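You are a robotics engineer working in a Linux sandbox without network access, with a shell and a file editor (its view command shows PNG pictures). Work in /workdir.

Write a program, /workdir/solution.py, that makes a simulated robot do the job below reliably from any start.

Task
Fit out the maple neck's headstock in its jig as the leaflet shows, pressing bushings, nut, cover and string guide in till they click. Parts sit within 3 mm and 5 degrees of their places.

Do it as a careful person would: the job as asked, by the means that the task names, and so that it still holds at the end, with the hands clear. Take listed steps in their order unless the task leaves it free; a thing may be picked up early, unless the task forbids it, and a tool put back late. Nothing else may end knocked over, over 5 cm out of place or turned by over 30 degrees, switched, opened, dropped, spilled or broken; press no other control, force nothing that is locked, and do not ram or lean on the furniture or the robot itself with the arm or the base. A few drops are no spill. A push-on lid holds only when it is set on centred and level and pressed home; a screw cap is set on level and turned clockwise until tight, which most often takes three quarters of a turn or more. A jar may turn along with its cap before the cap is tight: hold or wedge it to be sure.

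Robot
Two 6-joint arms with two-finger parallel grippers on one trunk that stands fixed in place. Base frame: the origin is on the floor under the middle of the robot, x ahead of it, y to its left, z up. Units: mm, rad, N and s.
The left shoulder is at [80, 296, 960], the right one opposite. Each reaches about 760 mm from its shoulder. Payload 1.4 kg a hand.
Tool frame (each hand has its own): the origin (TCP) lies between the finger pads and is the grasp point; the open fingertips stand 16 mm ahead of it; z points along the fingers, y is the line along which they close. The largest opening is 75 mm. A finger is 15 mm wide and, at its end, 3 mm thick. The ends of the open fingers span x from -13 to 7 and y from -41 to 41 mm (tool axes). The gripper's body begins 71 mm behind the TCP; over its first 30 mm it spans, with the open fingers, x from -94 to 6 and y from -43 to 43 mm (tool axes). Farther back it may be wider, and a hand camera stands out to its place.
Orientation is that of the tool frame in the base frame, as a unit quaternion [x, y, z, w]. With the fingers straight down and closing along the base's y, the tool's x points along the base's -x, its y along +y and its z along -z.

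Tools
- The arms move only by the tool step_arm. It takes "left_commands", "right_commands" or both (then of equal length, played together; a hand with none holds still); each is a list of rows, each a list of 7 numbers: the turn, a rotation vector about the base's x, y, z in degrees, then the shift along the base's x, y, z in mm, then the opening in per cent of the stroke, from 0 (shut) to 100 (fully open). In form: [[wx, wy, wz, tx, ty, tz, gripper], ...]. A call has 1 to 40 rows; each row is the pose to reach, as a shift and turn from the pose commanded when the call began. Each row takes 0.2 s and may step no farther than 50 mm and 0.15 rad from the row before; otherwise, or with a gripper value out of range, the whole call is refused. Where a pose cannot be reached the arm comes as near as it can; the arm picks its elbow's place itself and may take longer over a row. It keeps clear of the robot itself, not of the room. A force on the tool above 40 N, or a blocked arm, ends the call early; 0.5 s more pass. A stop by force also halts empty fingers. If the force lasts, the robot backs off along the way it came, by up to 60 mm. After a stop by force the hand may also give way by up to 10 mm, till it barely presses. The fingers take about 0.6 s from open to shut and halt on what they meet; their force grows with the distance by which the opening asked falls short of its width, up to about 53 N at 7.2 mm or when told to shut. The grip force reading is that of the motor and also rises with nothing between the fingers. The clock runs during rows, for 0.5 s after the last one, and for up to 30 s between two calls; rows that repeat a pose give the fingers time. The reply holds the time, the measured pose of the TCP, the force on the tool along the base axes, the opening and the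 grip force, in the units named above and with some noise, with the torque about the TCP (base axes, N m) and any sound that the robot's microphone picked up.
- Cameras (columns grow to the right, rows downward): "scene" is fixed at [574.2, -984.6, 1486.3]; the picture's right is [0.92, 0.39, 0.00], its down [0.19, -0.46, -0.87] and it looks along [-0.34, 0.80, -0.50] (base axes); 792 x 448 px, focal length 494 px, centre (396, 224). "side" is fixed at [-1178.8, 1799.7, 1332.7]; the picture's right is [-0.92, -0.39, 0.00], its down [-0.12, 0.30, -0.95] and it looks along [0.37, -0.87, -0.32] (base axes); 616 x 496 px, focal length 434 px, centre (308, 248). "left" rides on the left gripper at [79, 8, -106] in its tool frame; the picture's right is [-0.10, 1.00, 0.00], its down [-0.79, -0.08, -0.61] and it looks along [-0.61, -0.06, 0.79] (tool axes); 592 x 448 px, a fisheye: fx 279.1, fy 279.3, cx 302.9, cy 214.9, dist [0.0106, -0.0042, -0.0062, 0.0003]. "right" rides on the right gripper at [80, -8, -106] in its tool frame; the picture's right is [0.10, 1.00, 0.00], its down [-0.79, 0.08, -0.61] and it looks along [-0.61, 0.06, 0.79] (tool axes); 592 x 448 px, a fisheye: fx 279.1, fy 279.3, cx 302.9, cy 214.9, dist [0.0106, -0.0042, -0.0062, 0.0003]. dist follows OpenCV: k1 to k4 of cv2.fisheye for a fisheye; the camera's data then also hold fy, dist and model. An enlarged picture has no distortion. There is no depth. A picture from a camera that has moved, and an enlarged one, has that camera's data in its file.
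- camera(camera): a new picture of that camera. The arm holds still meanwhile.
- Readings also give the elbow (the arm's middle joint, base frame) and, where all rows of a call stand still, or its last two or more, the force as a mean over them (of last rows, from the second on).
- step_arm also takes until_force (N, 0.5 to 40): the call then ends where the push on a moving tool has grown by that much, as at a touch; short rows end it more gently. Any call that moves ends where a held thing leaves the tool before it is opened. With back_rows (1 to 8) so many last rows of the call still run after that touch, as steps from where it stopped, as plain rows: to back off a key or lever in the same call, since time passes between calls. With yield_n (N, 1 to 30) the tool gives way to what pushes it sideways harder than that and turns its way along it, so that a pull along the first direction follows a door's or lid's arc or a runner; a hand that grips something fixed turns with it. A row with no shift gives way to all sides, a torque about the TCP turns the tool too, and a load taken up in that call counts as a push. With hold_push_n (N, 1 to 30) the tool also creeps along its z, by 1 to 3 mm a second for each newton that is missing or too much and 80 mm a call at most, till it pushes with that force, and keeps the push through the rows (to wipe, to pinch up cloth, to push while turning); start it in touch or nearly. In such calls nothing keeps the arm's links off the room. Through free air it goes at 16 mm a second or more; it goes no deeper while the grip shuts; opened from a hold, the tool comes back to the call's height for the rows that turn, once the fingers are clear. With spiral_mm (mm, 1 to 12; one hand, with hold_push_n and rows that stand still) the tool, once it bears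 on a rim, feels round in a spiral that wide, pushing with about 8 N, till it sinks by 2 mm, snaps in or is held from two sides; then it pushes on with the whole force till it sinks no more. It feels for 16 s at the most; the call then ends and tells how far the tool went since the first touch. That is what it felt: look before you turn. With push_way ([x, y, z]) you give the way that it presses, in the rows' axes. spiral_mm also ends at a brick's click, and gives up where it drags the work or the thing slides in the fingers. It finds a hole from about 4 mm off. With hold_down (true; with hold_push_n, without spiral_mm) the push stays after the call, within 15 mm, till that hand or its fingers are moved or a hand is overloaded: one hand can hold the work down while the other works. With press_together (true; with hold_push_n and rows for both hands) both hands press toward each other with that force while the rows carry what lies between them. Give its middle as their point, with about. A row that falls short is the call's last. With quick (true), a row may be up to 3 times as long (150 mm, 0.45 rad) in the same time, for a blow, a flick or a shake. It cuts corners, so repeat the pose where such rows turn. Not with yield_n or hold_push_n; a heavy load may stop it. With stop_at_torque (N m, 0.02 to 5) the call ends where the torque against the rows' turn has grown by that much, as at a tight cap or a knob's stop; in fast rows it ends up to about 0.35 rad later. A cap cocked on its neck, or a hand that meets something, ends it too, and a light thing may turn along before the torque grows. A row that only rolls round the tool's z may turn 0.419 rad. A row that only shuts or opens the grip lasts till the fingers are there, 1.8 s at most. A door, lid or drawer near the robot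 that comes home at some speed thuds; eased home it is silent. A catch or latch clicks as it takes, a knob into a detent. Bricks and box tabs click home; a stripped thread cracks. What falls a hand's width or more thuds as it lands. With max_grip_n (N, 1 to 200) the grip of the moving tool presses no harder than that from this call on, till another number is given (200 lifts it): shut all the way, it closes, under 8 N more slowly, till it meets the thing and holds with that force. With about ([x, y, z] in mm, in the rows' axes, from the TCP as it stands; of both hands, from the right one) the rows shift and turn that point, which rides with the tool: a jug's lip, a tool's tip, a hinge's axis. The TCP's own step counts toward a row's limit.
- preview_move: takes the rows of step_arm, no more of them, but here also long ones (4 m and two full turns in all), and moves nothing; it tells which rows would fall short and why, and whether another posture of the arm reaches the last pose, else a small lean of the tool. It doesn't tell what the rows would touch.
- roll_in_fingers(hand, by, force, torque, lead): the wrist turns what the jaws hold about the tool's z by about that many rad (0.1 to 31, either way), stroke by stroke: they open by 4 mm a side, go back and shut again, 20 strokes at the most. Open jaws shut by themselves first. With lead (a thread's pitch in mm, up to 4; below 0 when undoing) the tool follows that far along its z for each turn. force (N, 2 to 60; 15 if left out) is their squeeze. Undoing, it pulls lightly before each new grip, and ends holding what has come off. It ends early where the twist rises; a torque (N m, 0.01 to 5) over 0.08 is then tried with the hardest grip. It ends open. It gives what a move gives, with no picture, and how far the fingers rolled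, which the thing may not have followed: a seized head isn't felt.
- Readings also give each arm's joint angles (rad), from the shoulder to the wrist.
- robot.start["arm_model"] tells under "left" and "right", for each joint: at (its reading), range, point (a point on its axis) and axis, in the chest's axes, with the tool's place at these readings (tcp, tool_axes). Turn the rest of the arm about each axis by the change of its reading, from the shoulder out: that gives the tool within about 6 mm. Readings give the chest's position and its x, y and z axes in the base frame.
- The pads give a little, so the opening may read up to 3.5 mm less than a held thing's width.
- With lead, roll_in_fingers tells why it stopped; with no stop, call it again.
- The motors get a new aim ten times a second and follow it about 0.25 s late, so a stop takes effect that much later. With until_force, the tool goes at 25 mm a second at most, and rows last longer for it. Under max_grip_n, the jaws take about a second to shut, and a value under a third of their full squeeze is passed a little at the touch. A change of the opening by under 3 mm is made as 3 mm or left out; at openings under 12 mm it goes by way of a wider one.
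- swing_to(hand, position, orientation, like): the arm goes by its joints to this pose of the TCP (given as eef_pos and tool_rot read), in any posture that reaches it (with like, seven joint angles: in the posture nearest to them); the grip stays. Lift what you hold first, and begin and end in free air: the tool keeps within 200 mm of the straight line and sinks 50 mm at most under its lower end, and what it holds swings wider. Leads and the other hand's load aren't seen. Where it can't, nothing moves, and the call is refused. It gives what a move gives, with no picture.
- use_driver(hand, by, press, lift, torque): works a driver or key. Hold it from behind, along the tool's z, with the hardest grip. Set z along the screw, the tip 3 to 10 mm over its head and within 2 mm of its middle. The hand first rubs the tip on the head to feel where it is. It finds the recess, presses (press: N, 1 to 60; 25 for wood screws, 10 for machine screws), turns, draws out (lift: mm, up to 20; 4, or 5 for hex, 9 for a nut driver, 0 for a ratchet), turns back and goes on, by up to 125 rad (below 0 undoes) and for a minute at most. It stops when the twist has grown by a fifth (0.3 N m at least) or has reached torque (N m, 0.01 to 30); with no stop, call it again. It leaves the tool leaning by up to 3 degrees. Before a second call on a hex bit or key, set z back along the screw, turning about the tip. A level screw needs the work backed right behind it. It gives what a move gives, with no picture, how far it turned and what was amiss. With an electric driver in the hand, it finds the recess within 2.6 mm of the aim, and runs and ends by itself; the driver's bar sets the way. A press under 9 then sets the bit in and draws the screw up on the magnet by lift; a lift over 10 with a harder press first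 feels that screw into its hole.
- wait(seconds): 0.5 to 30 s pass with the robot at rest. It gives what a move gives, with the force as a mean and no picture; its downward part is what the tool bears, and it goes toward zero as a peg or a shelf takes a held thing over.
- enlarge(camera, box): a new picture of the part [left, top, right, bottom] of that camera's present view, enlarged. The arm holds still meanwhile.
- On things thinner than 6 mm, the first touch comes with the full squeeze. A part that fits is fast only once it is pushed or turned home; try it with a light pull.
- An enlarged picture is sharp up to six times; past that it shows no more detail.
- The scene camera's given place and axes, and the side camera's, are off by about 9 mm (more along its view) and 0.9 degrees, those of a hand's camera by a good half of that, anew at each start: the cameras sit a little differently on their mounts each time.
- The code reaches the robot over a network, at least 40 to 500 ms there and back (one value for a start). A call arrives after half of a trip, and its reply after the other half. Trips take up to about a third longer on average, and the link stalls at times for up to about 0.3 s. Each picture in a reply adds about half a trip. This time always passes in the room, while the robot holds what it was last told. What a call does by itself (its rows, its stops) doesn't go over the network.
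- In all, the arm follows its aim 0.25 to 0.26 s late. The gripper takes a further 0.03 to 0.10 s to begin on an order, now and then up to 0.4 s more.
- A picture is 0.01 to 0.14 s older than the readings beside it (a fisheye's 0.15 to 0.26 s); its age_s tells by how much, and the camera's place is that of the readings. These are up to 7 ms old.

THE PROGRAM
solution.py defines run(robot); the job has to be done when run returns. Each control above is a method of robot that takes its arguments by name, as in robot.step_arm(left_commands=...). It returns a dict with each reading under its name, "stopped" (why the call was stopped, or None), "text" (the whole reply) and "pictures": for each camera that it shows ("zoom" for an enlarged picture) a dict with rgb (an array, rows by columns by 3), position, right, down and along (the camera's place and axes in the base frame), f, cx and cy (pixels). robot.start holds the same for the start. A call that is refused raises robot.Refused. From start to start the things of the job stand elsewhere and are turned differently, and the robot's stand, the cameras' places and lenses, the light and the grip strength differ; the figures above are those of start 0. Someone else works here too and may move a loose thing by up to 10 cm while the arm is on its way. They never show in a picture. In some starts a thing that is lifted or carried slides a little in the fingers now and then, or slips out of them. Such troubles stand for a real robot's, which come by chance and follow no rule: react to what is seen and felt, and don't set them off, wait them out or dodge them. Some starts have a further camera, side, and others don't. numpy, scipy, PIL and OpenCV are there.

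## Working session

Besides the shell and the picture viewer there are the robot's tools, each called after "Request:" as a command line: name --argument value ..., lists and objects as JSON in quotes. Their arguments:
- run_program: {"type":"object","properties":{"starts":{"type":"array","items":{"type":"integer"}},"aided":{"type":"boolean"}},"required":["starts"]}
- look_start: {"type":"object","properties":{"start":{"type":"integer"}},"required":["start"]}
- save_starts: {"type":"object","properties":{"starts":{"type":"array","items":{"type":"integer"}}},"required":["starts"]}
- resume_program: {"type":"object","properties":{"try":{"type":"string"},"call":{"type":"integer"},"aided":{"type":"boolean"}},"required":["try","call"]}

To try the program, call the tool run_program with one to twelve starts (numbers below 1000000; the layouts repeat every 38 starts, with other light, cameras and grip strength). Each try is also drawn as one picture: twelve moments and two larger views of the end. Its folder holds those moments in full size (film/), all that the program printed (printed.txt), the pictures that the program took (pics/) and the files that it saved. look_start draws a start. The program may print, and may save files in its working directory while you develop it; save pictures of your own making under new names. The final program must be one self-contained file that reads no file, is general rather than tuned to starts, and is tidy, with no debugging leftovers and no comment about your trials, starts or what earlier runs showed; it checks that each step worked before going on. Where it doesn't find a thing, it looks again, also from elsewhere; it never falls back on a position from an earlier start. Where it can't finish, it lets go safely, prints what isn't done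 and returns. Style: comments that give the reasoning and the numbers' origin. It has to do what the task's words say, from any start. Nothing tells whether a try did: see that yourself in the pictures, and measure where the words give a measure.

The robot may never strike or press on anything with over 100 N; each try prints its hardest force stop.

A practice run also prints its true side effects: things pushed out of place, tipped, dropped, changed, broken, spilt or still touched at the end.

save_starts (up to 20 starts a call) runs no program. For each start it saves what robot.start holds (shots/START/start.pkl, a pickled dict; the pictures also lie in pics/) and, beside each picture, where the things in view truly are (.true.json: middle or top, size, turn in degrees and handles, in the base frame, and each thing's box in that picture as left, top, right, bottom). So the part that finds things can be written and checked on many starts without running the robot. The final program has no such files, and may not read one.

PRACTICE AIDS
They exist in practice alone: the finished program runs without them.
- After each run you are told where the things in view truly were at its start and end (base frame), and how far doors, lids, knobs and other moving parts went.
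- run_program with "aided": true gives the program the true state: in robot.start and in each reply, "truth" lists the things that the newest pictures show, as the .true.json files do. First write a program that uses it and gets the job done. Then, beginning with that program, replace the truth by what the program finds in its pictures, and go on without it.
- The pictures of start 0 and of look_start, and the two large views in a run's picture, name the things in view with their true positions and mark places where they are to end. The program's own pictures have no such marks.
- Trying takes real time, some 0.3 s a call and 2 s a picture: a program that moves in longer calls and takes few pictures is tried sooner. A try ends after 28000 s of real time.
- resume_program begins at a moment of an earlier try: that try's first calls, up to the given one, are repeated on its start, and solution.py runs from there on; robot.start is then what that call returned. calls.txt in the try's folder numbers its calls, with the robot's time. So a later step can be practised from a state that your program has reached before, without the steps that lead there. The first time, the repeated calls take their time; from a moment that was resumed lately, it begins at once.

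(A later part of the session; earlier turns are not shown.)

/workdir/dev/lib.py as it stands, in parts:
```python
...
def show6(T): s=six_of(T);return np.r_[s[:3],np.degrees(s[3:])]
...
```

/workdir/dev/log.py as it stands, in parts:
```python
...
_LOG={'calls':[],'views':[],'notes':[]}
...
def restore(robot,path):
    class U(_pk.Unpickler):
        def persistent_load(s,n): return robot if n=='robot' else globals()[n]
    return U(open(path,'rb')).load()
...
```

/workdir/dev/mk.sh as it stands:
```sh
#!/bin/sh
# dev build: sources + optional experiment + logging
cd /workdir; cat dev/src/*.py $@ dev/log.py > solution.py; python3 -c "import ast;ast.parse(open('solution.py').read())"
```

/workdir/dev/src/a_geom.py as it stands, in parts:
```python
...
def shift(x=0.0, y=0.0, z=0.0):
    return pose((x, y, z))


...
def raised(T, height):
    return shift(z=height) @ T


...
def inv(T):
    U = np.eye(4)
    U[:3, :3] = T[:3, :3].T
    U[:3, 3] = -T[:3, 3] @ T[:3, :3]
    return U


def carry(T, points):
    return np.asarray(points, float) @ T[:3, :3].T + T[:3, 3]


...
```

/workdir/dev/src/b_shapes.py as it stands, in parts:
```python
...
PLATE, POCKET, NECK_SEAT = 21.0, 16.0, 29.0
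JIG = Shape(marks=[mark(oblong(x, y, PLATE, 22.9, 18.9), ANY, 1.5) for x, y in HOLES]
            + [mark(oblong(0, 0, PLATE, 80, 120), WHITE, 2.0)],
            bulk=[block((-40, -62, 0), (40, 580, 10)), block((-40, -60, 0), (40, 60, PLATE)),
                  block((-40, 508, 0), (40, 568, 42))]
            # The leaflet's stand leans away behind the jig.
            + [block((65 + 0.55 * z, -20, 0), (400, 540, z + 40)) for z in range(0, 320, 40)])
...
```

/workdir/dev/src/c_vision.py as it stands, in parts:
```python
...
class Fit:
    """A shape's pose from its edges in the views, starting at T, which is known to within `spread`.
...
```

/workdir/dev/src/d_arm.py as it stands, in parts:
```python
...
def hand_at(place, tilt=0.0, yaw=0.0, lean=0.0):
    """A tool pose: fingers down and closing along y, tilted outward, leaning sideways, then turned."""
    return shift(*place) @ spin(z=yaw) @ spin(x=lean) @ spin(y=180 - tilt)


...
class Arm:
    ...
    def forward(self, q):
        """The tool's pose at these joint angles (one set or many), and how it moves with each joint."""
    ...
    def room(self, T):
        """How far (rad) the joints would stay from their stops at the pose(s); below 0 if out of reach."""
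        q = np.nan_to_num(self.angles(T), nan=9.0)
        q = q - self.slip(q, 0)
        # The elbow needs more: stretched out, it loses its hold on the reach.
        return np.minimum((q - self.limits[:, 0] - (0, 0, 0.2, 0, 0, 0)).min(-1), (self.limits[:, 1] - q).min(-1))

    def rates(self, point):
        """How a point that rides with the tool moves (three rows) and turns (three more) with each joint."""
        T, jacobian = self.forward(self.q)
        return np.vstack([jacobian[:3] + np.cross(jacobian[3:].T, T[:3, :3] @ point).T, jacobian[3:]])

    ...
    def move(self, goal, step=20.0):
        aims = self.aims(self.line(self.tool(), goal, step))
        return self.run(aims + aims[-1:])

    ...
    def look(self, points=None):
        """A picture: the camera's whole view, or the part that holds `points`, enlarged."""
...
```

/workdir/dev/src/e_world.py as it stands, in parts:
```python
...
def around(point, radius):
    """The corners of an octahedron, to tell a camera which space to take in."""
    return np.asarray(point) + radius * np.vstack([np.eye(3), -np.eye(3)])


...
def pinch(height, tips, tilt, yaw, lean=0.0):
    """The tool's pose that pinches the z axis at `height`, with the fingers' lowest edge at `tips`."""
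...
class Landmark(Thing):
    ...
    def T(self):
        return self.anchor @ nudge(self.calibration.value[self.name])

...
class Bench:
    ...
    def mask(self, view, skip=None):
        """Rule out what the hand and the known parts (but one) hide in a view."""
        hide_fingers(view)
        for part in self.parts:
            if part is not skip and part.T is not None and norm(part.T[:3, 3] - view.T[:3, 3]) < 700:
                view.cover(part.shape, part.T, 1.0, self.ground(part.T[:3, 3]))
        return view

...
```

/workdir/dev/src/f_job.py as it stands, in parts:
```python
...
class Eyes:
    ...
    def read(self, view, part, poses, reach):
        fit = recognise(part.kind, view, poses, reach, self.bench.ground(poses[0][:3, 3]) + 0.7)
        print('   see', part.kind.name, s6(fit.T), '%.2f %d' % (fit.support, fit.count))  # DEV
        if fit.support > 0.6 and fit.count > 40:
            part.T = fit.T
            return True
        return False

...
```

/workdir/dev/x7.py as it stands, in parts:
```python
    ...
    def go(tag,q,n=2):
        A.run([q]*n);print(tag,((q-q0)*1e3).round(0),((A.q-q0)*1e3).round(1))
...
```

```bash
cd /workdir; cat > dev/t.py <<'E'
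exec(open('dev/lib.py').read())
np.set_printoptions(precision=1,suppress=True,linewidth=200)
L=pickle.load(open('runs/025_start5/log.pkl','rb'))
N=[n for n in L['notes'] if n['kind']=='run']
q0=N[0]['aims'][-1]
for i,n in enumerate(N[:150]):
    r=L['calls'][n['n']-1][2]
    c=np.array(r['right_joint angles'])[[0,1,3,4,5,6]]
    print(i,'aim',((n['aims'][-1]-q0)*1e3).round(0).astype(int),'coarse',((c-q0.round(3))*1e3).round(0).astype(int),'fine-c',(n['q']-c)*1e3,r['right_eef_pos'],r['right_tool_rot'])
E
python3 dev/t.py | cut -c1-190
```

```text
0 aim [0 0 0 0 0 0] coarse [-6 -7 -1  7 -9  9] fine-c [ 1.2  0.3  0.2 -0.2 -0.7 -0.4] [519.3, -250.3, 853.3] [0.006, 0.996, 0.005, 0.087]
1 aim [0 0 0 0 0 0] coarse [-6 -7 -1  7 -9  9] fine-c [ 1.4  0.8 -0.7  0.2 -0.7 -0.2] [519.4, -250.2, 853.3] [0.006, 0.996, 0.005, 0.087]
2 aim [0 0 0 0 0 0] coarse [-4 -7 -3  7 -9  9] fine-c [-0.6  0.8  1.3  0.2 -0.7 -0.2] [519.4, -250.2, 853.3] [0.006, 0.996, 0.005, 0.087]
3 aim [0 0 0 0 0 0] coarse [-4 -7 -3  7 -9  9] fine-c [-0.4  0.9  1.2  0.2 -0.6  0. ] [519.4, -250.1, 853.3] [0.006, 0.996, 0.005, 0.087]
4 aim [0 0 0 0 0 0] coarse [-4 -5 -3  7 -9  9] fine-c [-0.4 -0.6  0.4  0.6 -0.6 -0. ] [519.5, -250.1, 853.3] [0.006, 0.996, 0.005, 0.087]
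5 aim [0 0 0 0 0 2] coarse [-4 -5 -3  7 -9  9] fine-c [-0.2 -0.6  0.3  0.6 -0.6  0.2] [519.5, -250.0, 853.3] [0.006, 0.996, 0.005, 0.087]
6 aim [ 0  0  0  0  0 -2] coarse [-4 -5 -3  7 -9  9] fine-c [-0.2 -1.1  0.9  0.6 -0.6  0.2] [519.4, -250.0, 853.4] [0.006, 0.996, 0.005, 0.087]
7 aim [0 0 0 0 0 2] coarse [-4 -5 -3  7 -9  9] fine-c [ 0.1 -1.2  0.5  1.  -0.6  0.4] [519.4, -249.9, 853.5] [0.006, 0.996, 0.005, 0.087]
8 aim [ 0  0  0  0  0 -2] coarse [-4 -5 -3  7 -9  7] fine-c [-0.2 -0.7  0.   1.  -0.6  2.2] [519.5, -250.0, 853.4] [0.006, 0.996, 0.005, 0.087]
9 aim [0 0 0 0 0 2] coarse [-4 -5 -5  7 -9  7] fine-c [-0.2 -0.7  2.   1.  -0.6  2.2] [519.5, -250.0, 853.4] [0.006, 0.996, 0.005, 0.087]
10 aim [ 0  0  0  0  0 -2] coarse [-4 -5 -5  7 -9  5] fine-c [-0.5 -0.1  1.8  0.6 -0.8  1.9] [519.6, -250.2, 853.2] [0.005, 0.996, 0.005, 0.087]
11 aim [0 0 0 0 0 2] coarse [-4 -5 -7  7 -9  5] fine-c [-0.5 -0.1  1.   1.5 -0.6  1.8] [520.2, -250.2, 853.9] [0.005, 0.996, 0.005, 0.088]
12 aim [ 0  0  0  0  0 -2] coarse [-4 -5 -5  5 -9  5] fine-c [-0.3 -1.4  1.3  0.5 -0.4  2. ] [520.4, -250.1, 853.9] [0.005, 0.996, 0.005, 0.089]
13 aim [0 0 0 0 0 2] coarse [-4 -5 -5  5 -9  5] fine-c [-0.2 -1.4  1.3  0.5 -0.5  0.2] [520.4, -250.1, 853.9] [0.004, 0.996, 0.005, 0.089]
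14 aim [ 0  0  0  0  0 -2] coarse [-4 -5 -3  5 -9  5] fine-c [ 0.1 -2.1  1.6 -1.2 -0.5  0.4] [520.2, -250.0, 853.6] [0.004, 0.996, 0.005, 0.089]
15 aim [0 0 0 0 0 2] coarse [-4 -5 -5  5 -9  5] fine-c [ 0.3 -1.5  2.7 -0.8 -0.5  0.6] [520.3, -249.9, 853.6] [0.004, 0.996, 0.005, 0.089]
16 aim [ 0  0  0  0  0 -2] coarse [-4 -5 -5  5 -9  5] fine-c [ 0.5 -1.4  2.9 -1.1 -0.4  0.8] [520.3, -249.8, 853.5] [0.004, 0.996, 0.005, 0.089]
17 aim [0 0 5 0 0 0] coarse [-4 -5 -1  4 -9  5] fine-c [ 0.5 -1.6  0.5 -1.5 -0.4  0.8] [520.2, -249.8, 853.2] [0.004, 0.996, 0.005, 0.089]
18 aim [ 0  0 10  0  0  0] coarse [-4 -5  7  2 -8  5] fine-c [ 1.2 -3.1  6.5 -3.6  1.8  1.2] [517.4, -250.3, 850.4] [0.004, 0.996, 0.003, 0.085]
19 aim [ 0  0 15  0  0  0] coarse [-4 -5 16 -3 -8  5] fine-c [ 0.6 -2.7  3.6 -1.   1.3  0.8] [516.2, -250.6, 848.7] [0.004, 0.997, 0.003, 0.083]
20 aim [ 0  0 20  0  0  0] coarse [-4 -5 25 -5 -8  3] fine-c [ 1.  -2.8  3.  -1.2  2.6  1.1] [514.3, -250.9, 846.7] [0.003, 0.997, 0.002, 0.08]
21 aim [ 0  0 25  0  0  0] coarse [-4 -7 37 -7 -8  2] fine-c [ 1.2  0.3  1.3 -0.8  1.4  0.4] [511.5, -251.0, 843.7] [0.002, 0.997, 0.002, 0.075]
22 aim [ 0  0 30  0  0  0] coarse [-4 -5 37 -7 -8  2] fine-c [ 0.5 -2.1  2.9 -1.9  1.3 -0.2] [511.4, -251.3, 843.5] [0.002, 0.997, 0.002, 0.075]
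23 aim [ 0  0 35  0  0  0] coarse [-4 -7 37 -7 -8  2] fine-c [ 1.4 -0.4  3.4 -2.1  1.4  0.6] [511.3, -250.9, 843.5] [0.002, 0.997, 0.002, 0.075]
24 aim [ 0  0 40  0  0  0] coarse [-4 -7 37 -3 -6  2] fine-c [-1.1  0.8 -0.6  0.7 -1.2  0.2] [510.8, -252.0, 844.0] [0.003, 0.997, 0.002, 0.073]
25 aim [ 0  0 35  0  0  0] coarse [-4 -5 30  4 -6  2] fine-c [ 1.2  0.5 -1.5  2.   0.8  0.3] [510.8, -251.3, 845.2] [0.002, 0.997, 0.001, 0.072]
26 aim [ 0  0 30  0  0  0] coarse [-6 -5 25  7 -4  3] fine-c [ 0.1  1.5 -1.9  1.7  0.8  0.1] [511.8, -252.9, 846.1] [0.004, 0.997, 0.0, 0.073]
27 aim [ 0  0 25  0  0  0] coarse [-4 -5 23 -2 -6  0] fine-c [ 0.8  0.1  1.1  0.7 -0.2 -0.1] [513.9, -251.1, 846.4] [0.001, 0.997, 0.002, 0.078]
28 aim [ 0  0 20  0  0  0] coarse [-4 -3 23 -2 -6  0] fine-c [ 0.2 -2.1  1.3  0.7 -0.1  1.4] [513.9, -251.3, 846.4] [0.002, 0.997, 0.002, 0.078]
29 aim [ 0  0 15  0  0  0] coarse [-2 -3  9  4 -4  2] fine-c [-0.4 -0.8  0.8 -0.  -1.1  0.7] [516.6, -250.5, 849.4] [0.002, 0.997, 0.002, 0.082]
30 aim [ 0  0 10  0  0  0] coarse [-2 -3 -1  7 -4  2] fine-c [-0.4 -0.2  1.1 -0.1 -0.5  0.6] [518.6, -250.4, 851.5] [0.002, 0.996, 0.002, 0.085]
31 aim [0 0 5 0 0 0] coarse [-2 -1 -3  7 -6  2] fine-c [-0.4 -1.1  1.7  0.3  1.5  0.5] [518.8, -250.4, 851.4] [0.002, 0.996, 0.002, 0.085]
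32 aim [0 0 0 0 0 0] coarse [-2 -1 -1  0 -6  2] fine-c [-0.7 -1.6 -0.2 -0.4  0.2 -1.7] [520.7, -250.2, 851.6] [0.001, 0.996, 0.003, 0.089]
33 aim [ 0  0 -5  0  0  0] coarse [-2 -1 -3  0 -6  2] fine-c [-0.7 -1.6  1.8 -0.4  0.2 -1.7] [520.7, -250.2, 851.6] [0.001, 0.996, 0.003, 0.089]
34 aim [  0   0 -10   0   0   0] coarse [-2 -1 -5  0 -6  2] fine-c [-0.9 -1.9  2.7 -1.   0.3 -2. ] [521.2, -250.3, 852.0] [0.001, 0.996, 0.003, 0.09]
35 aim [  0   0 -15   0   0   0] coarse [-2 -1 -5  0 -6  2] fine-c [-1.  -1.2  0.5  0.4  0.3 -2. ] [521.4, -250.3, 852.2] [0.001, 0.996, 0.003, 0.09]
36 aim [  0   0 -20   0   0   0] coarse [ -4  -1 -15   2  -6   2] fine-c [ 1.4  0.3 -1.4  0.9  1.2 -1.8] [524.0, -250.0, 854.5] [0.001, 0.996, 0.003, 0.094]
37 aim [  0   0 -25   0   0   0] coarse [ -4  -1 -19   2  -6   2] fine-c [ 1.1 -2.4  3.9 -1.8  1.7 -0.1] [524.6, -250.1, 855.4] [0.002, 0.995, 0.003, 0.096]
38 aim [  0   0 -30   0   0   0] coarse [ -4  -1 -33   5  -6   2] fine-c [ 1.2  1.6 -1.1  2.   0.4 -2. ] [527.8, -249.6, 858.4] [0.001, 0.995, 0.004, 0.1]
39 aim [  0   0 -35   0   0   0] coarse [ -2  -1 -31  -2  -6   2] fine-c [-0.  -1.   0.8 -0.2  1.4 -1.3] [529.2, -249.2, 858.6] [0.001, 0.995, 0.004, 0.104]
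40 aim [  0   0 -40   0   0   0] coarse [ -2  -1 -33  -2  -4   2] fine-c [ 0.4 -0.5  1.2  0.9 -0.6 -1. ] [529.3, -249.0, 858.8] [0.001, 0.995, 0.004, 0.104]
41 aim [  0   0 -35   0   0   0] coarse [ -2  -1 -33  -2  -4   2] fine-c [-0.1 -0.2  0.3  1.6 -0.6 -1.4] [529.4, -249.2, 858.9] [0.001, 0.995, 0.004, 0.104]
42 aim [  0   0 -30   0   0   0] coarse [ -2  -1 -31  -2  -4   2] fine-c [ 0.4 -0.5 -0.8  0.9 -0.6 -1. ] [529.3, -249.0, 858.8] [0.001, 0.995, 0.004, 0.104]
43 aim [  0   0 -25   0   0   0] coarse [ -2  -1 -33   2  -4   2] fine-c [-0.2 -1.6  3.6 -2.3 -0.9 -1.5] [528.6, -249.3, 858.7] [0.001, 0.995, 0.004, 0.103]
44 aim [  0   0 -20   0   0   0] coarse [ -2  -1 -24   0  -4   2] fine-c [ 0.4  0.1 -1.   1.7  0.4 -0.9] [526.7, -249.4, 856.8] [0.001, 0.995, 0.003, 0.099]
45 aim [  0   0 -15   0   0   0] coarse [ -2  -1 -21   0  -4   2] fine-c [ 0.8 -2.6  4.4 -4.   0.5 -0.6] [526.0, -249.3, 855.9] [0.001, 0.995, 0.003, 0.099]
46 aim [  0   0 -10   0   0   0] coarse [-2 -1 -8 -3 -4  2] fine-c [ 0.5  1.2 -3.9  2.5 -0.8 -0.7] [523.4, -249.5, 853.0] [0.001, 0.996, 0.003, 0.093]
47 aim [ 0  0 -5  0  0  0] coarse [ 0 -1 -7  0 -4  2] fine-c [-0.1 -3.2  6.1 -2.9  1.   0.6] [521.3, -249.3, 852.2] [0.001, 0.996, 0.002, 0.091]
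48 aim [0 0 0 0 0 0] coarse [ 0 -1 -5  0 -4  2] fine-c [-0.1 -1.8  2.  -0.2  0.8  0.6] [521.1, -249.3, 852.1] [0.001, 0.996, 0.002, 0.09]
49 aim [0 0 0 5 0 0] coarse [-2 -1 -1  2 -4  2] fine-c [ 0.4 -2.6  3.  -2.8 -2.  -2.6] [519.9, -249.8, 851.2] [0.0, 0.996, 0.003, 0.088]
50 aim [ 0  0  0 10  0  0] coarse [-2 -1  0  5 -4  0] fine-c [-0.2 -0.8  2.2  0.5 -0.8  0.7] [518.2, -250.4, 850.4] [0.001, 0.996, 0.002, 0.084]
51 aim [ 0  0  0 15  0  0] coarse [-2 -1  0 11 -4  0] fine-c [-0.6 -1.4  2.9 -1.5 -1.3  0.5] [517.1, -250.6, 850.5] [0.001, 0.997, 0.002, 0.082]
52 aim [ 0  0  0 20  0  0] coarse [-2 -1  0 16 -4  2] fine-c [ 0.5  0.6 -0.5  0.9 -1.7 -0.4] [516.0, -250.1, 850.5] [0.001, 0.997, 0.002, 0.079]
53 aim [ 0  0  0 25  0  0] coarse [-2 -1  2 16 -4  0] fine-c [ 0.1  0.4 -2.6  1.1 -1.8  1.2] [516.0, -250.3, 850.6] [0.001, 0.997, 0.002, 0.079]
54 aim [ 0  0  0 30  0  0] coarse [-2 -1  2 23 -4  2] fine-c [ 0.8 -1.4  1.1 -1.6 -0.3 -0.2] [514.1, -250.4, 850.5] [0.001, 0.997, 0.001, 0.076]
55 aim [ 0  0  0 35  0  0] coarse [-2 -1  0 30 -4  0] fine-c [ 0.4 -0.5  0.6  1.  -1.2  1.6] [512.4, -250.6, 850.8] [0.001, 0.997, 0.001, 0.072]
56 aim [ 0  0  0 40  0  0] coarse [-2 -1  0 35 -4  0] fine-c [ 0.3 -0.5  0.7 -0.1 -1.6  1.5] [511.4, -250.7, 850.8] [0.001, 0.998, 0.001, 0.07]
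57 aim [ 0  0  0 35  0  0] coarse [-2 -1 -1 35 -4  0] fine-c [-0.1 -2.3  4.  -2.7 -1.5  1.1] [511.6, -250.9, 851.0] [0.001, 0.997, 0.001, 0.071]
58 aim [ 0  0  0 30  0  0] coarse [-2 -1 -1 28 -4  2] fine-c [ 0.3 -0.3 -0.6  0.9 -0.8 -0.6] [513.5, -250.6, 851.2] [0.001, 0.997, 0.001, 0.074]
59 aim [ 0  0  0 25  0  0] coarse [-2 -1 -1 28 -4  2] fine-c [ 0.5 -0.2 -0.7  1.  -0.8 -0.4] [513.5, -250.5, 851.2] [0.001, 0.997, 0.001, 0.074]
60 aim [ 0  0  0 20  0  0] coarse [ 0 -1  0 21 -4  2] fine-c [-0.8 -3.   3.9 -2.7  0.2  0.2] [514.8, -250.2, 851.0] [0.001, 0.997, 0.001, 0.078]
61 aim [ 0  0  0 15  0  0] coarse [-2 -1 -1 21 -4  2] fine-c [ 0.8 -3.   5.3 -3.2  0.1 -0.3] [514.8, -250.4, 850.9] [0.001, 0.997, 0.001, 0.078]
62 aim [ 0  0  0 10  0  0] coarse [ 0 -1 -1 18 -4  2] fine-c [-1.5  0.6 -1.6  1.  -1.7 -0.4] [516.1, -250.1, 851.0] [0.001, 0.997, 0.002, 0.079]
63 aim [0 0 0 5 0 0] coarse [ 0 -1 -1 16 -4  2] fine-c [-1.3  0.3 -1.   0.7 -1.5 -0.2] [516.5, -250.0, 851.0] [0.001, 0.997, 0.002, 0.08]
64 aim [0 0 0 0 0 0] coarse [-2 -1 -1  4 -4  0] fine-c [-0.1  0.4 -0.7  0.2 -0.4  0.8] [519.5, -250.3, 850.8] [0.001, 0.996, 0.002, 0.086]
65 aim [ 0  0  0 -5  0  0] coarse [ 0 -1 -1 -3 -2  2] fine-c [-0.4 -3.4  4.8 -4.4 -1.1  0.3] [521.1, -249.5, 851.1] [0.001, 0.996, 0.002, 0.091]
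66 aim [  0   0   0 -10   0   0] coarse [ 0 -1 -1 -3 -2  2] fine-c [ 0.1 -0.4 -0.4 -0.2 -1.2  0.8] [521.2, -249.2, 851.1] [0.001, 0.996, 0.002, 0.09]
67 aim [  0   0   0 -15   0   0] coarse [ 0 -1 -1 -9 -2  2] fine-c [-0.1  1.3 -2.4  2.1 -0.8  0.6] [522.5, -249.2, 850.8] [0.001, 0.996, 0.002, 0.092]
68 aim [  0   0   0 -20   0   0] coarse [ 0  0 -3 -9 -2  2] fine-c [-0.1  1.2 -2.3  3.1 -0.8  0.6] [522.7, -249.2, 850.9] [0.001, 0.996, 0.002, 0.092]
69 aim [  0   0   0 -25   0   0] coarse [ 0  0 -3 -9 -2  2] fine-c [ 0.2 -0.6  0.9 -0.2 -0.5  0.8] [522.8, -249.1, 850.9] [0.001, 0.996, 0.002, 0.093]
70 aim [  0   0   0 -30   0   0] coarse [  0  -1   0 -26  -4   2] fine-c [ 0.5 -1.4  2.5 -0.3  0.8 -0.9] [525.8, -248.6, 850.6] [0.0, 0.995, 0.003, 0.1]
71 aim [  0   0   0 -35   0   0] coarse [  0  -1   0 -26  -2   2] fine-c [-0.3 -1.1  2.  -0.1 -1.1  0.3] [525.9, -248.9, 850.6] [0.001, 0.995, 0.003, 0.1]
72 aim [  0   0   0 -40   0   0] coarse [  0   0  -1 -26  -2   2] fine-c [-0.2 -0.4 -1.6  0.8 -0.9  0.4] [526.8, -248.8, 851.0] [0.001, 0.995, 0.003, 0.101]
73 aim [  0   0   0 -35   0   0] coarse [  0  -1  -1 -26  -2   2] fine-c [-0.4  1.  -2.4  1.2 -1.   0.1] [526.9, -248.9, 851.0] [0.001, 0.995, 0.003, 0.101]
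74 aim [  0   0   0 -30   0   0] coarse [  0  -1  -1 -30  -2   2] fine-c [-0.5 -2.3  3.2 -1.1 -0.6 -0.1] [527.2, -249.0, 851.1] [0.001, 0.995, 0.003, 0.103]
75 aim [  0   0   0 -25   0   0] coarse [  0  -1  -1 -28  -2   2] fine-c [-0.  -0.7  0.8 -0.2 -0.9 -1.5] [527.0, -248.8, 851.0] [0.0, 0.995, 0.003, 0.102]
76 aim [  0   0   0 -20   0   0] coarse [  0  -1  -1 -24  -2   2] fine-c [-0.7  0.9 -2.2  3.3  0.6 -0.2] [525.9, -249.4, 851.0] [0.001, 0.995, 0.002, 0.099]
77 aim [  0   0   0 -15   0   0] coarse [  0  -1  -1 -19  -2   2] fine-c [ 0.1 -0.9  1.3 -1.4  0.5  0.5] [525.0, -249.1, 850.9] [0.001, 0.995, 0.002, 0.098]
78 aim [  0   0   0 -10   0   0] coarse [  0  -1  -1 -19  -2   2] fine-c [-0.2  0.4 -1.1  1.6  0.2  0.3] [524.8, -249.2, 850.9] [0.001, 0.995, 0.002, 0.097]
79 aim [ 0  0  0 -5  0  0] coarse [  0  -1   0 -17  -2   2] fine-c [-0.9 -1.9  4.1 -2.5 -2.1 -0.2] [523.8, -249.3, 850.4] [0.001, 0.995, 0.003, 0.096]
80 aim [0 0 0 0 0 0] coarse [-2 -1  0 -9 -4  0] fine-c [ 0.2 -2.2  4.1 -1.9  0.9  0.9] [521.8, -250.1, 850.5] [0.001, 0.996, 0.002, 0.092]
81 aim [0 0 0 0 5 0] coarse [ 0  0  7 -7  1  2] fine-c [ 0.3 -1.1  1.9 -0.4 -1.  -1.2] [519.3, -249.9, 848.4] [0.0, 0.996, 0.0, 0.087]
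82 aim [ 0  0  0  0 10  0] coarse [ 0 -1  7 -7 -1  2] fine-c [-0.4 -0.1  0.6  0.8  1.1  0.1] [519.4, -250.2, 848.7] [0.001, 0.996, 0.0, 0.087]
83 aim [ 0  0  0  0 15  0] coarse [ 0 -1  9 -7  3  0] fine-c [-0.6 -1.9  1.4 -1.8  1.2  1.5] [519.5, -251.0, 848.8] [0.001, 0.996, -0.002, 0.088]
84 aim [ 0  0  0  0 20  0] coarse [ 0 -1  7 -7 13  0] fine-c [ 0.8 -0.2  0.5  0.6  1.4  2. ] [519.7, -252.0, 848.8] [0.001, 0.996, -0.007, 0.088]
85 aim [ 0  0  0  0 25  0] coarse [ 0 -1  7 -7 13  0] fine-c [-0.1 -0.5  0.6  0.8  1.2  1.2] [519.7, -252.4, 848.9] [0.001, 0.996, -0.007, 0.088]
86 aim [ 0  0  0  0 30  0] coarse [ 1 -1  7 -7 24  2] fine-c [ 0.5 -0.1  0.7  1.3  0.2 -2. ] [519.6, -253.4, 848.7] [0.0, 0.996, -0.012, 0.088]
87 aim [ 0  0  0  0 35  0] coarse [ 0  0  6 -5 24  0] fine-c [-0.1  0.3 -1.3  0.8  0.1  0.3] [520.0, -254.1, 848.8] [0.001, 0.996, -0.012, 0.088]
88 aim [ 0  0  0  0 40  0] coarse [ 1  0  2 -3 36  2] fine-c [ 0.7 -0.9  0.6 -0.5  0.9  1. ] [520.7, -255.2, 849.9] [0.002, 0.996, -0.018, 0.09]
89 aim [ 0  0  0  0 35  0] coarse [ 0 -1  4 -5 34  2] fine-c [ 0.7 -0.3 -1.   1.3  0.6 -1.9] [520.7, -255.4, 850.0] [0.001, 0.996, -0.017, 0.09]
90 aim [ 0  0  0  0 30  0] coarse [ 1 -1  4 -5 34  2] fine-c [-0.1 -0.7 -0.3  0.9  0.6 -1.6] [520.6, -255.3, 850.0] [0.001, 0.996, -0.017, 0.09]
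91 aim [ 0  0  0  0 25  0] coarse [ 0 -1  4 -2 29  2] fine-c [-0.2  0.3 -1.4  1.6  1.2 -0.3] [519.9, -255.1, 849.8] [0.002, 0.996, -0.015, 0.088]
92 aim [ 0  0  0  0 20  0] coarse [ 0 -1  4 -2 29  2] fine-c [ 0.8 -0.9  0.8  0.6  1.2 -1.3] [519.6, -254.7, 849.8] [0.001, 0.996, -0.015, 0.088]
93 aim [ 0  0  0  0 15  0] coarse [ 1 -1  4 -2 29  2] fine-c [ 0.2 -0.8  0.6  0.7  1.3 -0.8] [519.6, -254.5, 849.8] [0.001, 0.996, -0.015, 0.088]
94 aim [ 0  0  0  0 10  0] coarse [-2 -1  2  0 18  2] fine-c [ 0.7  0.3 -0.2  1.1 -0.1 -0.3] [519.6, -253.6, 850.0] [0.002, 0.996, -0.009, 0.087]
95 aim [0 0 0 0 5 0] coarse [ 0 -1  2 -2 18  2] fine-c [-0.4 -1.8  3.5 -0.4  0.3  0.5] [519.6, -253.2, 850.0] [0.002, 0.996, -0.009, 0.088]
96 aim [0 0 0 0 0 0] coarse [-2 -1  2  0  6 -2] fine-c [ 1.1 -0.1  0.5 -0.4 -0.2  1.1] [519.6, -251.5, 850.0] [0.0, 0.996, -0.003, 0.087]
97 aim [ 0  0  0  0 -5  0] coarse [ 0 -1  2  0  6  0] fine-c [ 0.6  0.2 -0.5  0.2 -0.1 -1.4] [519.6, -250.8, 850.1] [-0.001, 0.996, -0.003, 0.087]
98 aim [  0   0   0   0 -10   0] coarse [ 0 -1  2  0 -4  0] fine-c [-1.2  0.8 -1.2  1.3 -0.4 -0.3] [519.4, -249.9, 850.0] [0.0, 0.996, 0.002, 0.086]
99 aim [  0   0   0   0 -15   0] coarse [ 0 -1  2 -2 -4  0] fine-c [-0.3  0.5 -1.   3.4 -0.2  0.6] [519.3, -249.5, 850.1] [0.0, 0.996, 0.002, 0.086]
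100 aim [  0   0   0   0 -20   0] coarse [ -2  -1   2  -2 -15   0] fine-c [-0.4  0.  -0.5  2.3  0.5 -0.6] [519.4, -248.8, 850.2] [0.0, 0.996, 0.007, 0.086]
101 aim [  0   0   0   0 -25   0] coarse [  0  -1   2  -2 -15   0] fine-c [-0.7 -1.3  2.7  0.5  0.6 -1. ] [519.0, -248.1, 850.0] [-0.001, 0.996, 0.007, 0.086]
102 aim [  0   0   0   0 -30   0] coarse [  0  -1   2  -2 -15   0] fine-c [-0.7 -1.4  2.4  0.8  0.6 -1. ] [519.0, -248.1, 850.1] [-0.001, 0.996, 0.007, 0.086]
103 aim [  0   0   0   0 -35   0] coarse [  0  -1   2  -2 -25   0] fine-c [-0.4  0.3 -0.3  2.8  0.5  0.3] [518.9, -246.2, 850.1] [-0.001, 0.996, 0.012, 0.085]
104 aim [  0   0   0   0 -40   0] coarse [  1  -1   2   0 -27   0] fine-c [-0.4  0.4 -0.4  0.4 -1.4 -0.4] [518.9, -245.1, 850.1] [-0.002, 0.996, 0.014, 0.085]
105 aim [  0   0   0   0 -35   0] coarse [  0   0   0   0 -27   0] fine-c [-0.2  0.1  0.2  1.  -1.4  0.8] [519.1, -245.4, 850.1] [-0.001, 0.996, 0.014, 0.085]
106 aim [  0   0   0   0 -30   0] coarse [  1  -1   2  -2 -25   0] fine-c [-0.1  1.4 -2.6  3.9 -1.4 -0.3] [519.1, -245.3, 850.2] [-0.002, 0.996, 0.013, 0.085]
107 aim [  0   0   0   0 -25   0] coarse [  0  -1   2  -2 -25   0] fine-c [-0.6 -1.1  0.5  1.2 -1.3  0.1] [519.2, -246.0, 850.5] [-0.001, 0.996, 0.013, 0.086]
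108 aim [  0   0   0   0 -20   0] coarse [  0   0  -1   2 -23   0] fine-c [-0.2 -0.3 -1.6  1.   0.8  0.3] [519.6, -246.4, 851.0] [-0.001, 0.996, 0.011, 0.086]
109 aim [  0   0   0   0 -15   0] coarse [  0   0  -3   2 -23   0] fine-c [ 0.1 -0.2  0.5  0.7  0.8  0.5] [519.6, -246.3, 850.9] [-0.001, 0.996, 0.011, 0.086]
110 aim [  0   0   0   0 -10   0] coarse [  0  -1  -1  -3 -18   0] fine-c [ 0.2 -2.2  4.1 -2.7 -1.6  0.4] [520.4, -246.6, 850.8] [-0.001, 0.996, 0.01, 0.089]
111 aim [ 0  0  0  0 -5  0] coarse [  0  -1  -1  -3 -18   0] fine-c [-0.2 -2.3  4.3 -2.7 -1.6 -0. ] [520.4, -246.8, 850.8] [-0.001, 0.996, 0.01, 0.089]
112 aim [0 0 0 0 0 0] coarse [ 1 -1 -7  7 -9  0] fine-c [-0.9 -0.7  2.1 -1.1 -1.1 -0.5] [519.9, -248.3, 852.1] [-0.001, 0.996, 0.005, 0.087]
113 aim [0 6 0 0 0 0] coarse [ 0  0 -7  5 -9  0] fine-c [-1.  -0.7  1.6  0.4 -1.3 -1.6] [520.1, -248.8, 851.8] [-0.001, 0.996, 0.005, 0.087]
114 aim [ 0 12  0  0  0  0] coarse [ 0  2 -7  5 -8  0] fine-c [ 1.  -1.  -0.3  0.8  0.   0.1] [520.3, -248.2, 851.5] [-0.001, 0.996, 0.004, 0.087]
115 aim [ 0 18  0  0  0  0] coarse [ 0  2 -7  4 -8  0] fine-c [-0.1  0.5 -1.3  1.4  0.   1.1] [520.6, -248.6, 851.1] [0.0, 0.996, 0.004, 0.087]
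116 aim [ 0 24  0  0  0  0] coarse [ 1 12 -7  4 -8  0] fine-c [ 0.8 -0.9  2.6 -0.9  1.1  0.9] [519.0, -248.1, 846.3] [-0.001, 0.997, 0.003, 0.082]
117 aim [ 0 30  0  0  0  0] coarse [ 0 18 -5  0 -6  0] fine-c [-0.2 -1.6  2.9 -0.5 -1.6 -0.9] [518.7, -249.0, 843.4] [-0.001, 0.997, 0.003, 0.08]
118 aim [ 0 36  0  0  0  0] coarse [ 0 25 -5  4 -6  0] fine-c [ 0.  -0.3  0.6 -0.5 -0.6 -0.8] [517.4, -249.2, 840.3] [-0.001, 0.997, 0.002, 0.075]
119 aim [ 0 42  0  0  0  0] coarse [ 0 25 -3 -2 -6  0] fine-c [-0.7 -2.3  4.1 -1.9 -0.2  0.5] [517.9, -249.5, 839.8] [0.0, 0.997, 0.002, 0.077]
120 aim [ 0 48  0  0  0  0] coarse [ 0 32 -1 -2 -6  0] fine-c [ 0.1  0.8 -2.8  2.9 -1.2 -0.6] [516.9, -249.1, 836.6] [-0.001, 0.997, 0.002, 0.072]
121 aim [ 0 42  0  0  0  0] coarse [ 0 33 -3  0 -6  0] fine-c [-0.1 -0.4  0.8 -0.5 -1.3 -0.8] [516.8, -249.2, 836.3] [-0.001, 0.997, 0.002, 0.072]
122 aim [ 0 36  0  0  0  0] coarse [ 0 32  4 -7 -6  0] fine-c [-0.4  1.  -2.9  2.7 -1.3 -1.2] [516.7, -249.4, 835.3] [-0.001, 0.997, 0.002, 0.072]
123 aim [ 0 30  0  0  0  0] coarse [ 0 32  2 -3 -6  0] fine-c [-0.9 -2.3  3.8 -2.7 -1.4 -1.6] [516.1, -249.7, 835.6] [-0.001, 0.997, 0.002, 0.072]
124 aim [ 0 24  0  0  0  0] coarse [-2 32  2 -3 -6  0] fine-c [-0.2 -1.3  1.3 -1.1 -1.4 -0.9] [516.4, -250.2, 835.8] [0.0, 0.997, 0.002, 0.072]
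125 aim [ 0 18  0  0  0  0] coarse [ 0 30  2 -3 -6  0] fine-c [-1.2  0.2  0.9 -0.1  0.7 -0.1] [516.3, -250.1, 836.1] [0.0, 0.997, 0.001, 0.072]
126 aim [ 0 12  0  0  0  0] coarse [ 0 30  2 -2 -6  0] fine-c [-0.6 -1.2  3.  -1.8  0.6 -1.5] [516.0, -249.9, 836.2] [-0.001, 0.997, 0.001, 0.072]
127 aim [0 6 0 0 0 0] coarse [ 0 25  2 -2 -6  0] fine-c [-1.  -1.2  0.6 -0.5 -0.6  0.2] [517.0, -249.7, 839.0] [0.0, 0.997, 0.002, 0.075]
128 aim [0 0 0 0 0 0] coarse [ 0 25  0  0 -6  0] fine-c [-0.3 -0.2  0.7  0.3 -0.9 -1.1] [516.7, -249.4, 839.0] [-0.001, 0.997, 0.002, 0.074]
129 aim [ 0 -6  0  0  0  0] coarse [ 0 16  0  0 -6  0] fine-c [ 0.6  0.9  1.  -0.   0.1 -0.2] [517.6, -249.0, 842.4] [-0.001, 0.997, 0.002, 0.078]
130 aim [  0 -12   0   0   0   0] coarse [ 0  7  2 -2 -6  0] fine-c [-0.4 -0.5  0.2  1.1 -1.  -1.2] [518.7, -249.2, 846.7] [-0.001, 0.997, 0.003, 0.083]
131 aim [  0 -18   0   0   0   0] coarse [ 0 -3  9 -7 -6  0] fine-c [ 0.1 -0.7  0.2  1.3 -0.1 -0.9] [519.0, -249.1, 849.5] [-0.001, 0.996, 0.003, 0.087]
132 aim [  0 -24   0   0   0   0] coarse [ 0 -3  0  2 -6  0] fine-c [-0.3 -2.5  3.8 -2.6  0.2  0.7] [519.5, -249.2, 851.6] [0.0, 0.996, 0.003, 0.088]
133 aim [  0 -30   0   0   0   0] coarse [ 0 -5 -1  4 -6  0] fine-c [-0.3 -1.   0.9 -0.2  0.2  0.7] [519.6, -249.2, 852.8] [0.0, 0.996, 0.003, 0.088]
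134 aim [  0 -36   0   0   0   0] coarse [  0 -12  -8   9  -6   0] fine-c [ 0.1 -0.5  0.2 -0.9  1.3  0.9] [521.4, -249.0, 857.6] [0.0, 0.996, 0.003, 0.093]
135 aim [  0 -42   0   0   0   0] coarse [  0 -17  -8   9  -6   0] fine-c [ 0.2 -2.2  1.7 -2.  -0.2 -0.8] [521.9, -248.7, 860.2] [-0.001, 0.995, 0.004, 0.096]
136 aim [  0 -48   0   0   0   0] coarse [  0 -24  -8   7  -6   0] fine-c [ 0.2  0.7 -1.8  3.6  0.4  1. ] [522.4, -248.7, 862.9] [0.0, 0.995, 0.004, 0.098]
137 aim [  0 -42   0   0   0   0] coarse [  0 -31   0   4  -6   0] fine-c [ 0.5  0.6 -0.8  0.8  0.7 -0.7] [522.0, -248.7, 863.8] [-0.001, 0.995, 0.004, 0.1]
138 aim [  0 -36   0   0   0   0] coarse [  0 -31   2   5  -6   0] fine-c [ 0.4  0.4 -0.   1.2  0.2 -0.7] [520.9, -248.8, 863.2] [-0.001, 0.995, 0.004, 0.098]
139 aim [  0 -30   0   0   0   0] coarse [  0 -29   2   5  -6   0] fine-c [-0.3 -1.7  0.8  0.4  0.3  0.5] [520.9, -249.1, 863.0] [0.0, 0.995, 0.004, 0.098]
140 aim [  0 -24   0   0   0   0] coarse [  1 -29   0   2  -4   0] fine-c [ 0.6  0.4 -0.1  2.2 -1.3  0.4] [521.7, -248.2, 862.8] [-0.001, 0.995, 0.004, 0.099]
141 aim [  0 -18   0   0   0   0] coarse [  0 -29   2   0  -6   0] fine-c [ 0.  -1.3  1.4  0.2 -1.4 -1. ] [521.9, -248.6, 862.7] [-0.001, 0.995, 0.005, 0.1]
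142 aim [  0 -12   0   0   0   0] coarse [  0 -29   4  -3  -6   0] fine-c [-0.  -0.3  0.1 -0.2  0.9  0.7] [522.5, -248.9, 862.1] [0.0, 0.995, 0.004, 0.101]
143 aim [ 0 -6  0  0  0  0] coarse [  0 -14  -5   5  -4   0] fine-c [ 0.2 -1.   0.9 -0.2 -2.7 -0.8] [521.4, -248.7, 857.8] [-0.001, 0.996, 0.004, 0.094]
144 aim [0 0 0 0 0 0] coarse [  1 -14   2  -2  -4   0] fine-c [-0.3 -0.6 -0.   0.3 -2.6 -0.4] [521.2, -248.5, 856.1] [-0.001, 0.996, 0.004, 0.094]
```

```bash
cd /workdir; grep -n "^move\|tap" runs/024_start5/printed.txt | cut -c1-220 | head -30; cat > dev/x8.py <<'E'

def run(robot):
    _LOG['talk']=0
    e=restore(robot,'/workdir/runs/024_start5/ck_survey.pkl');b=e.bench;A=e.right
    rng=np.random.default_rng(0)
    G=hand_at(carry(b.jig.T,(-10,0,PLATE+30)),15)
    A.opening=60
    e.go(A,raised(G,20));A.move(G,5)
    q0=A.q_aim.copy();R=A.rates(np.array([0,0,20.]));print(R[:3]/1000)
    down=np.linalg.solve(R,[0,0,-1,0,0,0])
    print('down',down*1e3)
    side=np.linalg.solve(R,[0,0,0,1,0,0]);print('side',side)
    pats={'down16/4':(down*16,4),'all/4':(down*16+side*0.04,4),'all/2':(down*16+side*0.04,2),'all/8':(down*16+side*0.04,8),'small/2':(down*8+side*0.03,2),'yaw/4':(down*16+np.eye(6)[4]*0.03,4)}
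    for name,(v,n) in pats.items():
        out=[]
        for k in range(9):
            d=np.r_[rng.normal(0,.8,2),0,0,0,0];q=q0+np.linalg.solve(R,d)
            back=q-v-2*A.FRICTION*np.sign(v)*(np.abs(v)>0.004)
            A.run([back,back,*np.linspace(q-v,q,n+1),q])
            view=b.mask(A.look(around(carry(b.jig.T,(0,0,PLATE)),60)))
            f=Fit(JIG,[view],b.jig.T,(3,3,1,.01,.01,.01),3.0)
            true=carry(b.jig.T@inv(f.T)@view.tool,(0,0,20))
            read=carry(A.forward(A.q)[0],(0,0,20));aim=carry(A.forward(q)[0],(0,0,20))
            out.append(np.r_[read-aim,true-aim,true-read,f.support,(A.q-q)*1e3])
        out=np.array(out)[1:]
        print(name,'read-aim',out[:,:3].mean(0),out[:,:3].std(0),'true-aim sd',out[:,3:6].std(0),'true-read',out[:,6:9].mean(0),out[:,6:9].std(0),'sup %.2f'%out[:,9].min(),'\n     q',out[:,10:].mean(0),out[:,10:].std(0))
E
sh dev/mk.sh dev/x8.py
```

```text
43:move [ 389.03 -119.33  739.97   -0.12    0.18   28.94] cost 0.03 right [ 547.97 -204.33  755.95   -0.02   -0.04    1.09] True tilt 10
48:   tap [0 0] [-0.69  0.39  7.24 -0.45  0.06  0.31] [-0.51  1.88  1.68 -0.52  0.52  0.47] [1.75, -0.01, 6.99]
50:move [ 385.17 -251.13  739.97    0.01    0.08    5.  ] cost 0.03 right [ 548.69 -242.33  755.97   -0.02   -0.04    1.09] True tilt 10
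55:   tap [0 0] [ 0.89  0.28  7.17  0.19 -0.43  0.22] [-0.62 -0.25 -0.06  0.16 -0.16  0.17] [-2.75, -0.24, 5.81]
57:move [ 445.46 -335.76  739.98   -0.2    -0.04   73.56] cost 0.10 right [ 549.41 -280.32  755.98   -0.02   -0.04    1.09] True tilt 10
62:   tap [0 0] [-1.06  0.98  5.53 -0.27  0.16  0.22] [-1.65  2.37  4.16 -0.12  0.61  0.34] [-2.64, -0.08, 7.64]
63:   tap [0 0] [-1.42  2.21  5.13 -0.21 -0.42 -0.41] [-2.29  1.04  4.23 -0.45  0.07 -0.48] [-1.08, 0.04, 8.21]
64:   tap [0.9 0. ] [ 0.09 -0.6   5.22 -0.06 -0.15 -0.21] [-0.55  1.03 -0.5  -0.22  0.21  0.01] [0.57, 0.07, 6.17]
66:move [ 463.84   -6.96  740.      0.29    0.09 -172.97] cost 0.04 right [ 505.98 -205.13  755.92    0.07   -0.03 -178.91] True tilt 10
71:   tap [0 0] [ 0.59 -1.14  6.93  0.23 -0.26  0.29] [ 1.39 -1.32  4.7   0.35 -0.65  0.42] [1.81, 0.13, 8.14]
72:   tap [0 0] [-0.51 -1.24  6.55 -0.4  -0.24 -0.11] [-0.42 -0.79  4.74 -0.17 -0.5  -0.26] [-4.28, -0.78, 7.5]
73:   tap [0.9 0. ] [-2.72 -0.3   7.55 -0.7   0.41  0.03] [ 1.   -0.55  0.11 -0.75 -0.44  0.04] [-3.76, -0.83, 5.12]
75:move [ 396.69 -165.86  739.97    0.02    0.02 -103.99] cost 0.04 right [ 506.7  -243.12  755.93    0.07   -0.03 -178.91] True tilt 5
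80:   tap [0 0] [-0.05 -1.61  7.87  0.14  0.26 -0.31] [ 1.1  -1.24  0.33 -0.02 -0.3  -0.5 ] [-6.51, -0.56, 5.61]
82:move [465.55 -97.16 739.96   0.13  -0.01 -75.3 ] cost 0.07 right [ 507.42 -281.12  755.95    0.07   -0.03 -178.91] True tilt 5
87:   tap [0 0] [-1.14 -0.09  8.03 -0.12  0.91 -0.24] [ 1.13 -3.43  4.55 -0.23  0.33 -0.04] [-3.86, 0.35, 7.33]
88:   tap [0 0] [-0.64  2.54  9.81  0.29 -0.5  -0.24] [ 1.72  2.99  4.95  0.32 -1.27 -0.29] [-1.48, 0.38, 6.28]
89:   tap [0.9 0. ] [-1.03  0.53  8.15  0.99  0.54 -0.16] [ 0.31 -0.36 -0.31  1.22 -0.16 -0.06] [0.17, -0.15, 7.18]
```

Request:
resume_program --try "024_start5" --call 76 --aided true

```text
start 5: the program ran to its end; ended at 253 s after 110 calls; force stops 0; side effects: none; picture: runs/026_start5/film.png
truly, at the start (base frame, mm): fretted maple neck middle [307.0, 2.0, 753.0], turned -90.0 degrees; gold machine head middle [445.0, -334.0, 760.0], turned -18.0 degrees; gold machine head middle [453.0, -18.0, 760.0], turned 96.0 degrees; gold machine head middle [395.0, -259.0, 760.0], turned -86.0 degrees; gold machine head middle [392.0, -187.0, 760.0], turned 165.0 degrees; gold machine head middle [401.0, -122.0, 760.0], turned -62.0 degrees; gold machine head middle [469.0, -120.0, 760.0], turned -167.0 degrees; gold bushing middle [430.0, 362.0, 757.0], turned -78.0 degrees; gold bushing middle [430.0, 326.0, 757.0], turned -86.0 degrees; gold bushing middle [418.0, 292.0, 757.0], turned -94.0 degrees; gold bushing middle [418.0, 246.0, 757.0], turned -94.0 degrees; gold bushing middle [419.0, 209.0, 757.0], turned -96.0 degrees; gold bushing middle [415.0, 155.0, 757.0], turned -96.0 degrees; truss rod cover middle [425.0, 115.0, 753.0], turned -90.0 degrees; silver string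 guide middle [425.0, 73.0, 753.0], turned -90.0 degrees; white string nut middle [425.0, 37.0, 757.0], turned -90.0 degrees
truly, at the end (base frame, mm): fretted maple neck middle [307.0, 2.0, 753.0], turned -90.0 degrees; gold machine head middle [445.0, -334.0, 760.0], turned -18.0 degrees; gold machine head middle [453.0, -18.0, 760.0], turned 96.0 degrees; gold machine head middle [395.0, -259.0, 760.0], turned -86.0 degrees; gold machine head middle [392.0, -187.0, 760.0], turned 165.0 degrees; gold machine head middle [401.0, -122.0, 760.0], turned -62.0 degrees; gold machine head middle [469.0, -120.0, 760.0], turned -167.0 degrees; gold bushing middle [430.0, 362.0, 757.0], turned -78.0 degrees; gold bushing middle [430.0, 326.0, 757.0], turned -86.0 degrees; gold bushing middle [418.0, 292.0, 757.0], turned -94.0 degrees; gold bushing middle [418.0, 246.0, 757.0], turned -94.0 degrees; gold bushing middle [419.0, 209.0, 757.0], turned -96.0 degrees; gold bushing middle [415.0, 155.0, 757.0], turned -96.0 degrees; truss rod cover middle [425.0, 115.0, 753.0], turned -90.0 degrees; silver string guide middle [425.0, 73.0, 753.0], turned -90.0 degrees; white string nut middle [425.0, 37.0, 757.0], turned -90.0 degrees
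[[-0.05 -0.19 -0.37 -0.26  0.02  0.  ]
 [ 0.46 -0.02 -0.04 -0.03 -0.19  0.04]
 [ 0.   -0.44 -0.25 -0.02  0.   -0.  ]]
down [ 0.    1.7   1.22 -2.92  0.    0.  ]
side [-0.41 -0.11  0.21 -0.22 -1.06 -0.17]
down16/4 read-aim [ 3.34 -0.95  8.11] [1.2  0.63 0.86] true-aim sd [1.18 0.95 0.9 ] true-read [ 2.52  9.28 -0.07] [0.14 0.56 0.15] sup 0.93 
     q [ -1.76 -13.45  -9.66  11.11   2.05  -2.86] [1.   3.23 6.1  3.7  1.71 1.17]
all/4 read-aim [3.16 1.58 7.65] [1.07 0.43 0.43] true-aim sd [1.15 0.42 0.42] true-read [ 2.27 10.7   0.  ] [0.15 0.13 0.26] sup 0.95 
     q [  6.68 -12.66  -9.06   9.53  12.1    8.66] [1.35 3.23 6.02 6.26 2.34 1.9 ]
all/2 read-aim [3.62 1.59 8.39] [0.68 0.69 0.8 ] true-aim sd [0.66 0.84 0.83] true-read [ 2.29 10.89 -0.14] [0.1  0.2  0.09] sup 0.95 
     q [  5.34 -13.25 -11.04  10.95   9.03   8.42] [1.82 2.52 3.12 3.54 2.42 0.62]
all/8 read-aim [3.53 0.93 8.23] [0.59 0.42 1.34] true-aim sd [0.6  0.48 1.34] true-read [ 2.32 10.83 -0.16] [0.17 0.12 0.16] sup 0.93 
     q [  4.54 -15.2   -6.64   6.81   9.9    6.23] [1.22 2.72 4.86 4.77 2.52 1.68]
small/2 read-aim [3.71 1.15 8.01] [1.13 0.61 1.19] true-aim sd [1.07 0.68 1.2 ] true-read [ 2.2  10.79 -0.06] [0.17 0.14 0.26] sup 0.95 
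     q [  5.09 -13.08  -9.7    8.81  10.46   7.24] [1.87 4.93 5.89 4.47 2.83 1.58]
yaw/4 read-aim [3.2  3.37 8.14] [0.6  0.65 0.5 ] true-aim sd [0.66 0.84 0.48] true-read [ 2.13 10.93 -0.16] [0.08 0.35 0.11] sup 0.96 
     q [  1.4  -14.15  -8.19   8.31 -11.81   3.17] [1.38 1.63 3.35 3.09 1.5  1.68]
calls 110 pics 54 real 64 s cpu 5 s
```

```bash
cd /workdir; ls runs/024_start0 runs/024_start5 | head -40; ls dev; cat >> dev/lib.py <<'E'
def load_ck(path):
    G=globals()
    class U(pickle.Unpickler):
        def persistent_load(s,n): return None if n=='robot' else G[n]
        def find_class(s,m,n):
            if m in('<run_path>','solution','__main__'):
                o=G[n.split('.')[0]]
                for a in n.split('.')[1:]: o=getattr(o,a)
                return o
            return super().find_class(m,n)
    return U(open(path,'rb')).load()
E
cat > dev/t.py <<'E'
exec(open('dev/lib.py').read())
for st in (0,5):
    e=load_ck('runs/024_start%d/ck_survey.pkl'%st);b=e.bench
    print(st,show6(b.neck.T),show6(b.jig.T))
    seat=b.jig.T@shift(z=NECK_SEAT)
    for arm,ys in ((e.right,(-45,130,160)),(e.left,(400,440,480))):
        for y in ys:
            for yaw in (90,-90):
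                out=[]
                for lean in (0,5,10,15,20):
                    tl=np.arange(-40,41,5)
                    G=np.array([shift(0,y,0)@pinch(16,8,t,yaw,lean*np.sign(-yaw)) for t in tl])
                    G2=np.array([shift(0,y,0)@pinch(16,8,t,yaw,-lean*np.sign(-yaw)) for t in tl])
                    r=np.max([np.min([arm.room(T@g) for T in (b.neck.T,raised(b.neck.T,70),seat,raised(seat,42))],0) for g in (G,G2)],0)
                    out.append('%5.2f@%3d'%(max(r.max(),-1),tl[r.argmax()]))
                print(arm.side,y,yaw,*out)
E
python3 dev/t.py
```

```text
runs/024_start0:
calls.txt
film
film.png
log.pkl
pics
printed.txt
solution.py

runs/024_start5:
calls.txt
ck_heads.pkl
ck_survey.pkl
film
film.png
log.pkl
pics
printed.txt
solution.py
a1.py
align.pkl
arm1.py
arm2.py
arm3.py
base.py
e1.py
e2.py
kin.py
lib.py
log.py
m2.py
m3.py
meas.py
mk.sh
mont.py
ortho.py
sfm.py
sfm1.pkl
sfm2.pkl
sfm2.py
sfm3.pkl
sfm3.py
src
src_old1
t.py
t2.py
t3.py
tab.py
x1.py
x2.py
x3.py
x4.py
x5.py
x6.py
x7.py
x8.pyTraceback (most recent call last):
  File "/workdir/dev/t.py", line 3, in <module>
    e=load_ck('runs/024_start%d/ck_survey.pkl'%st);b=e.bench
  File "<string>", line 97, in load_ck
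FileNotFoundError: [Errno 2] No such file or directory: 'runs/024_start0/ck_survey.pkl'
```

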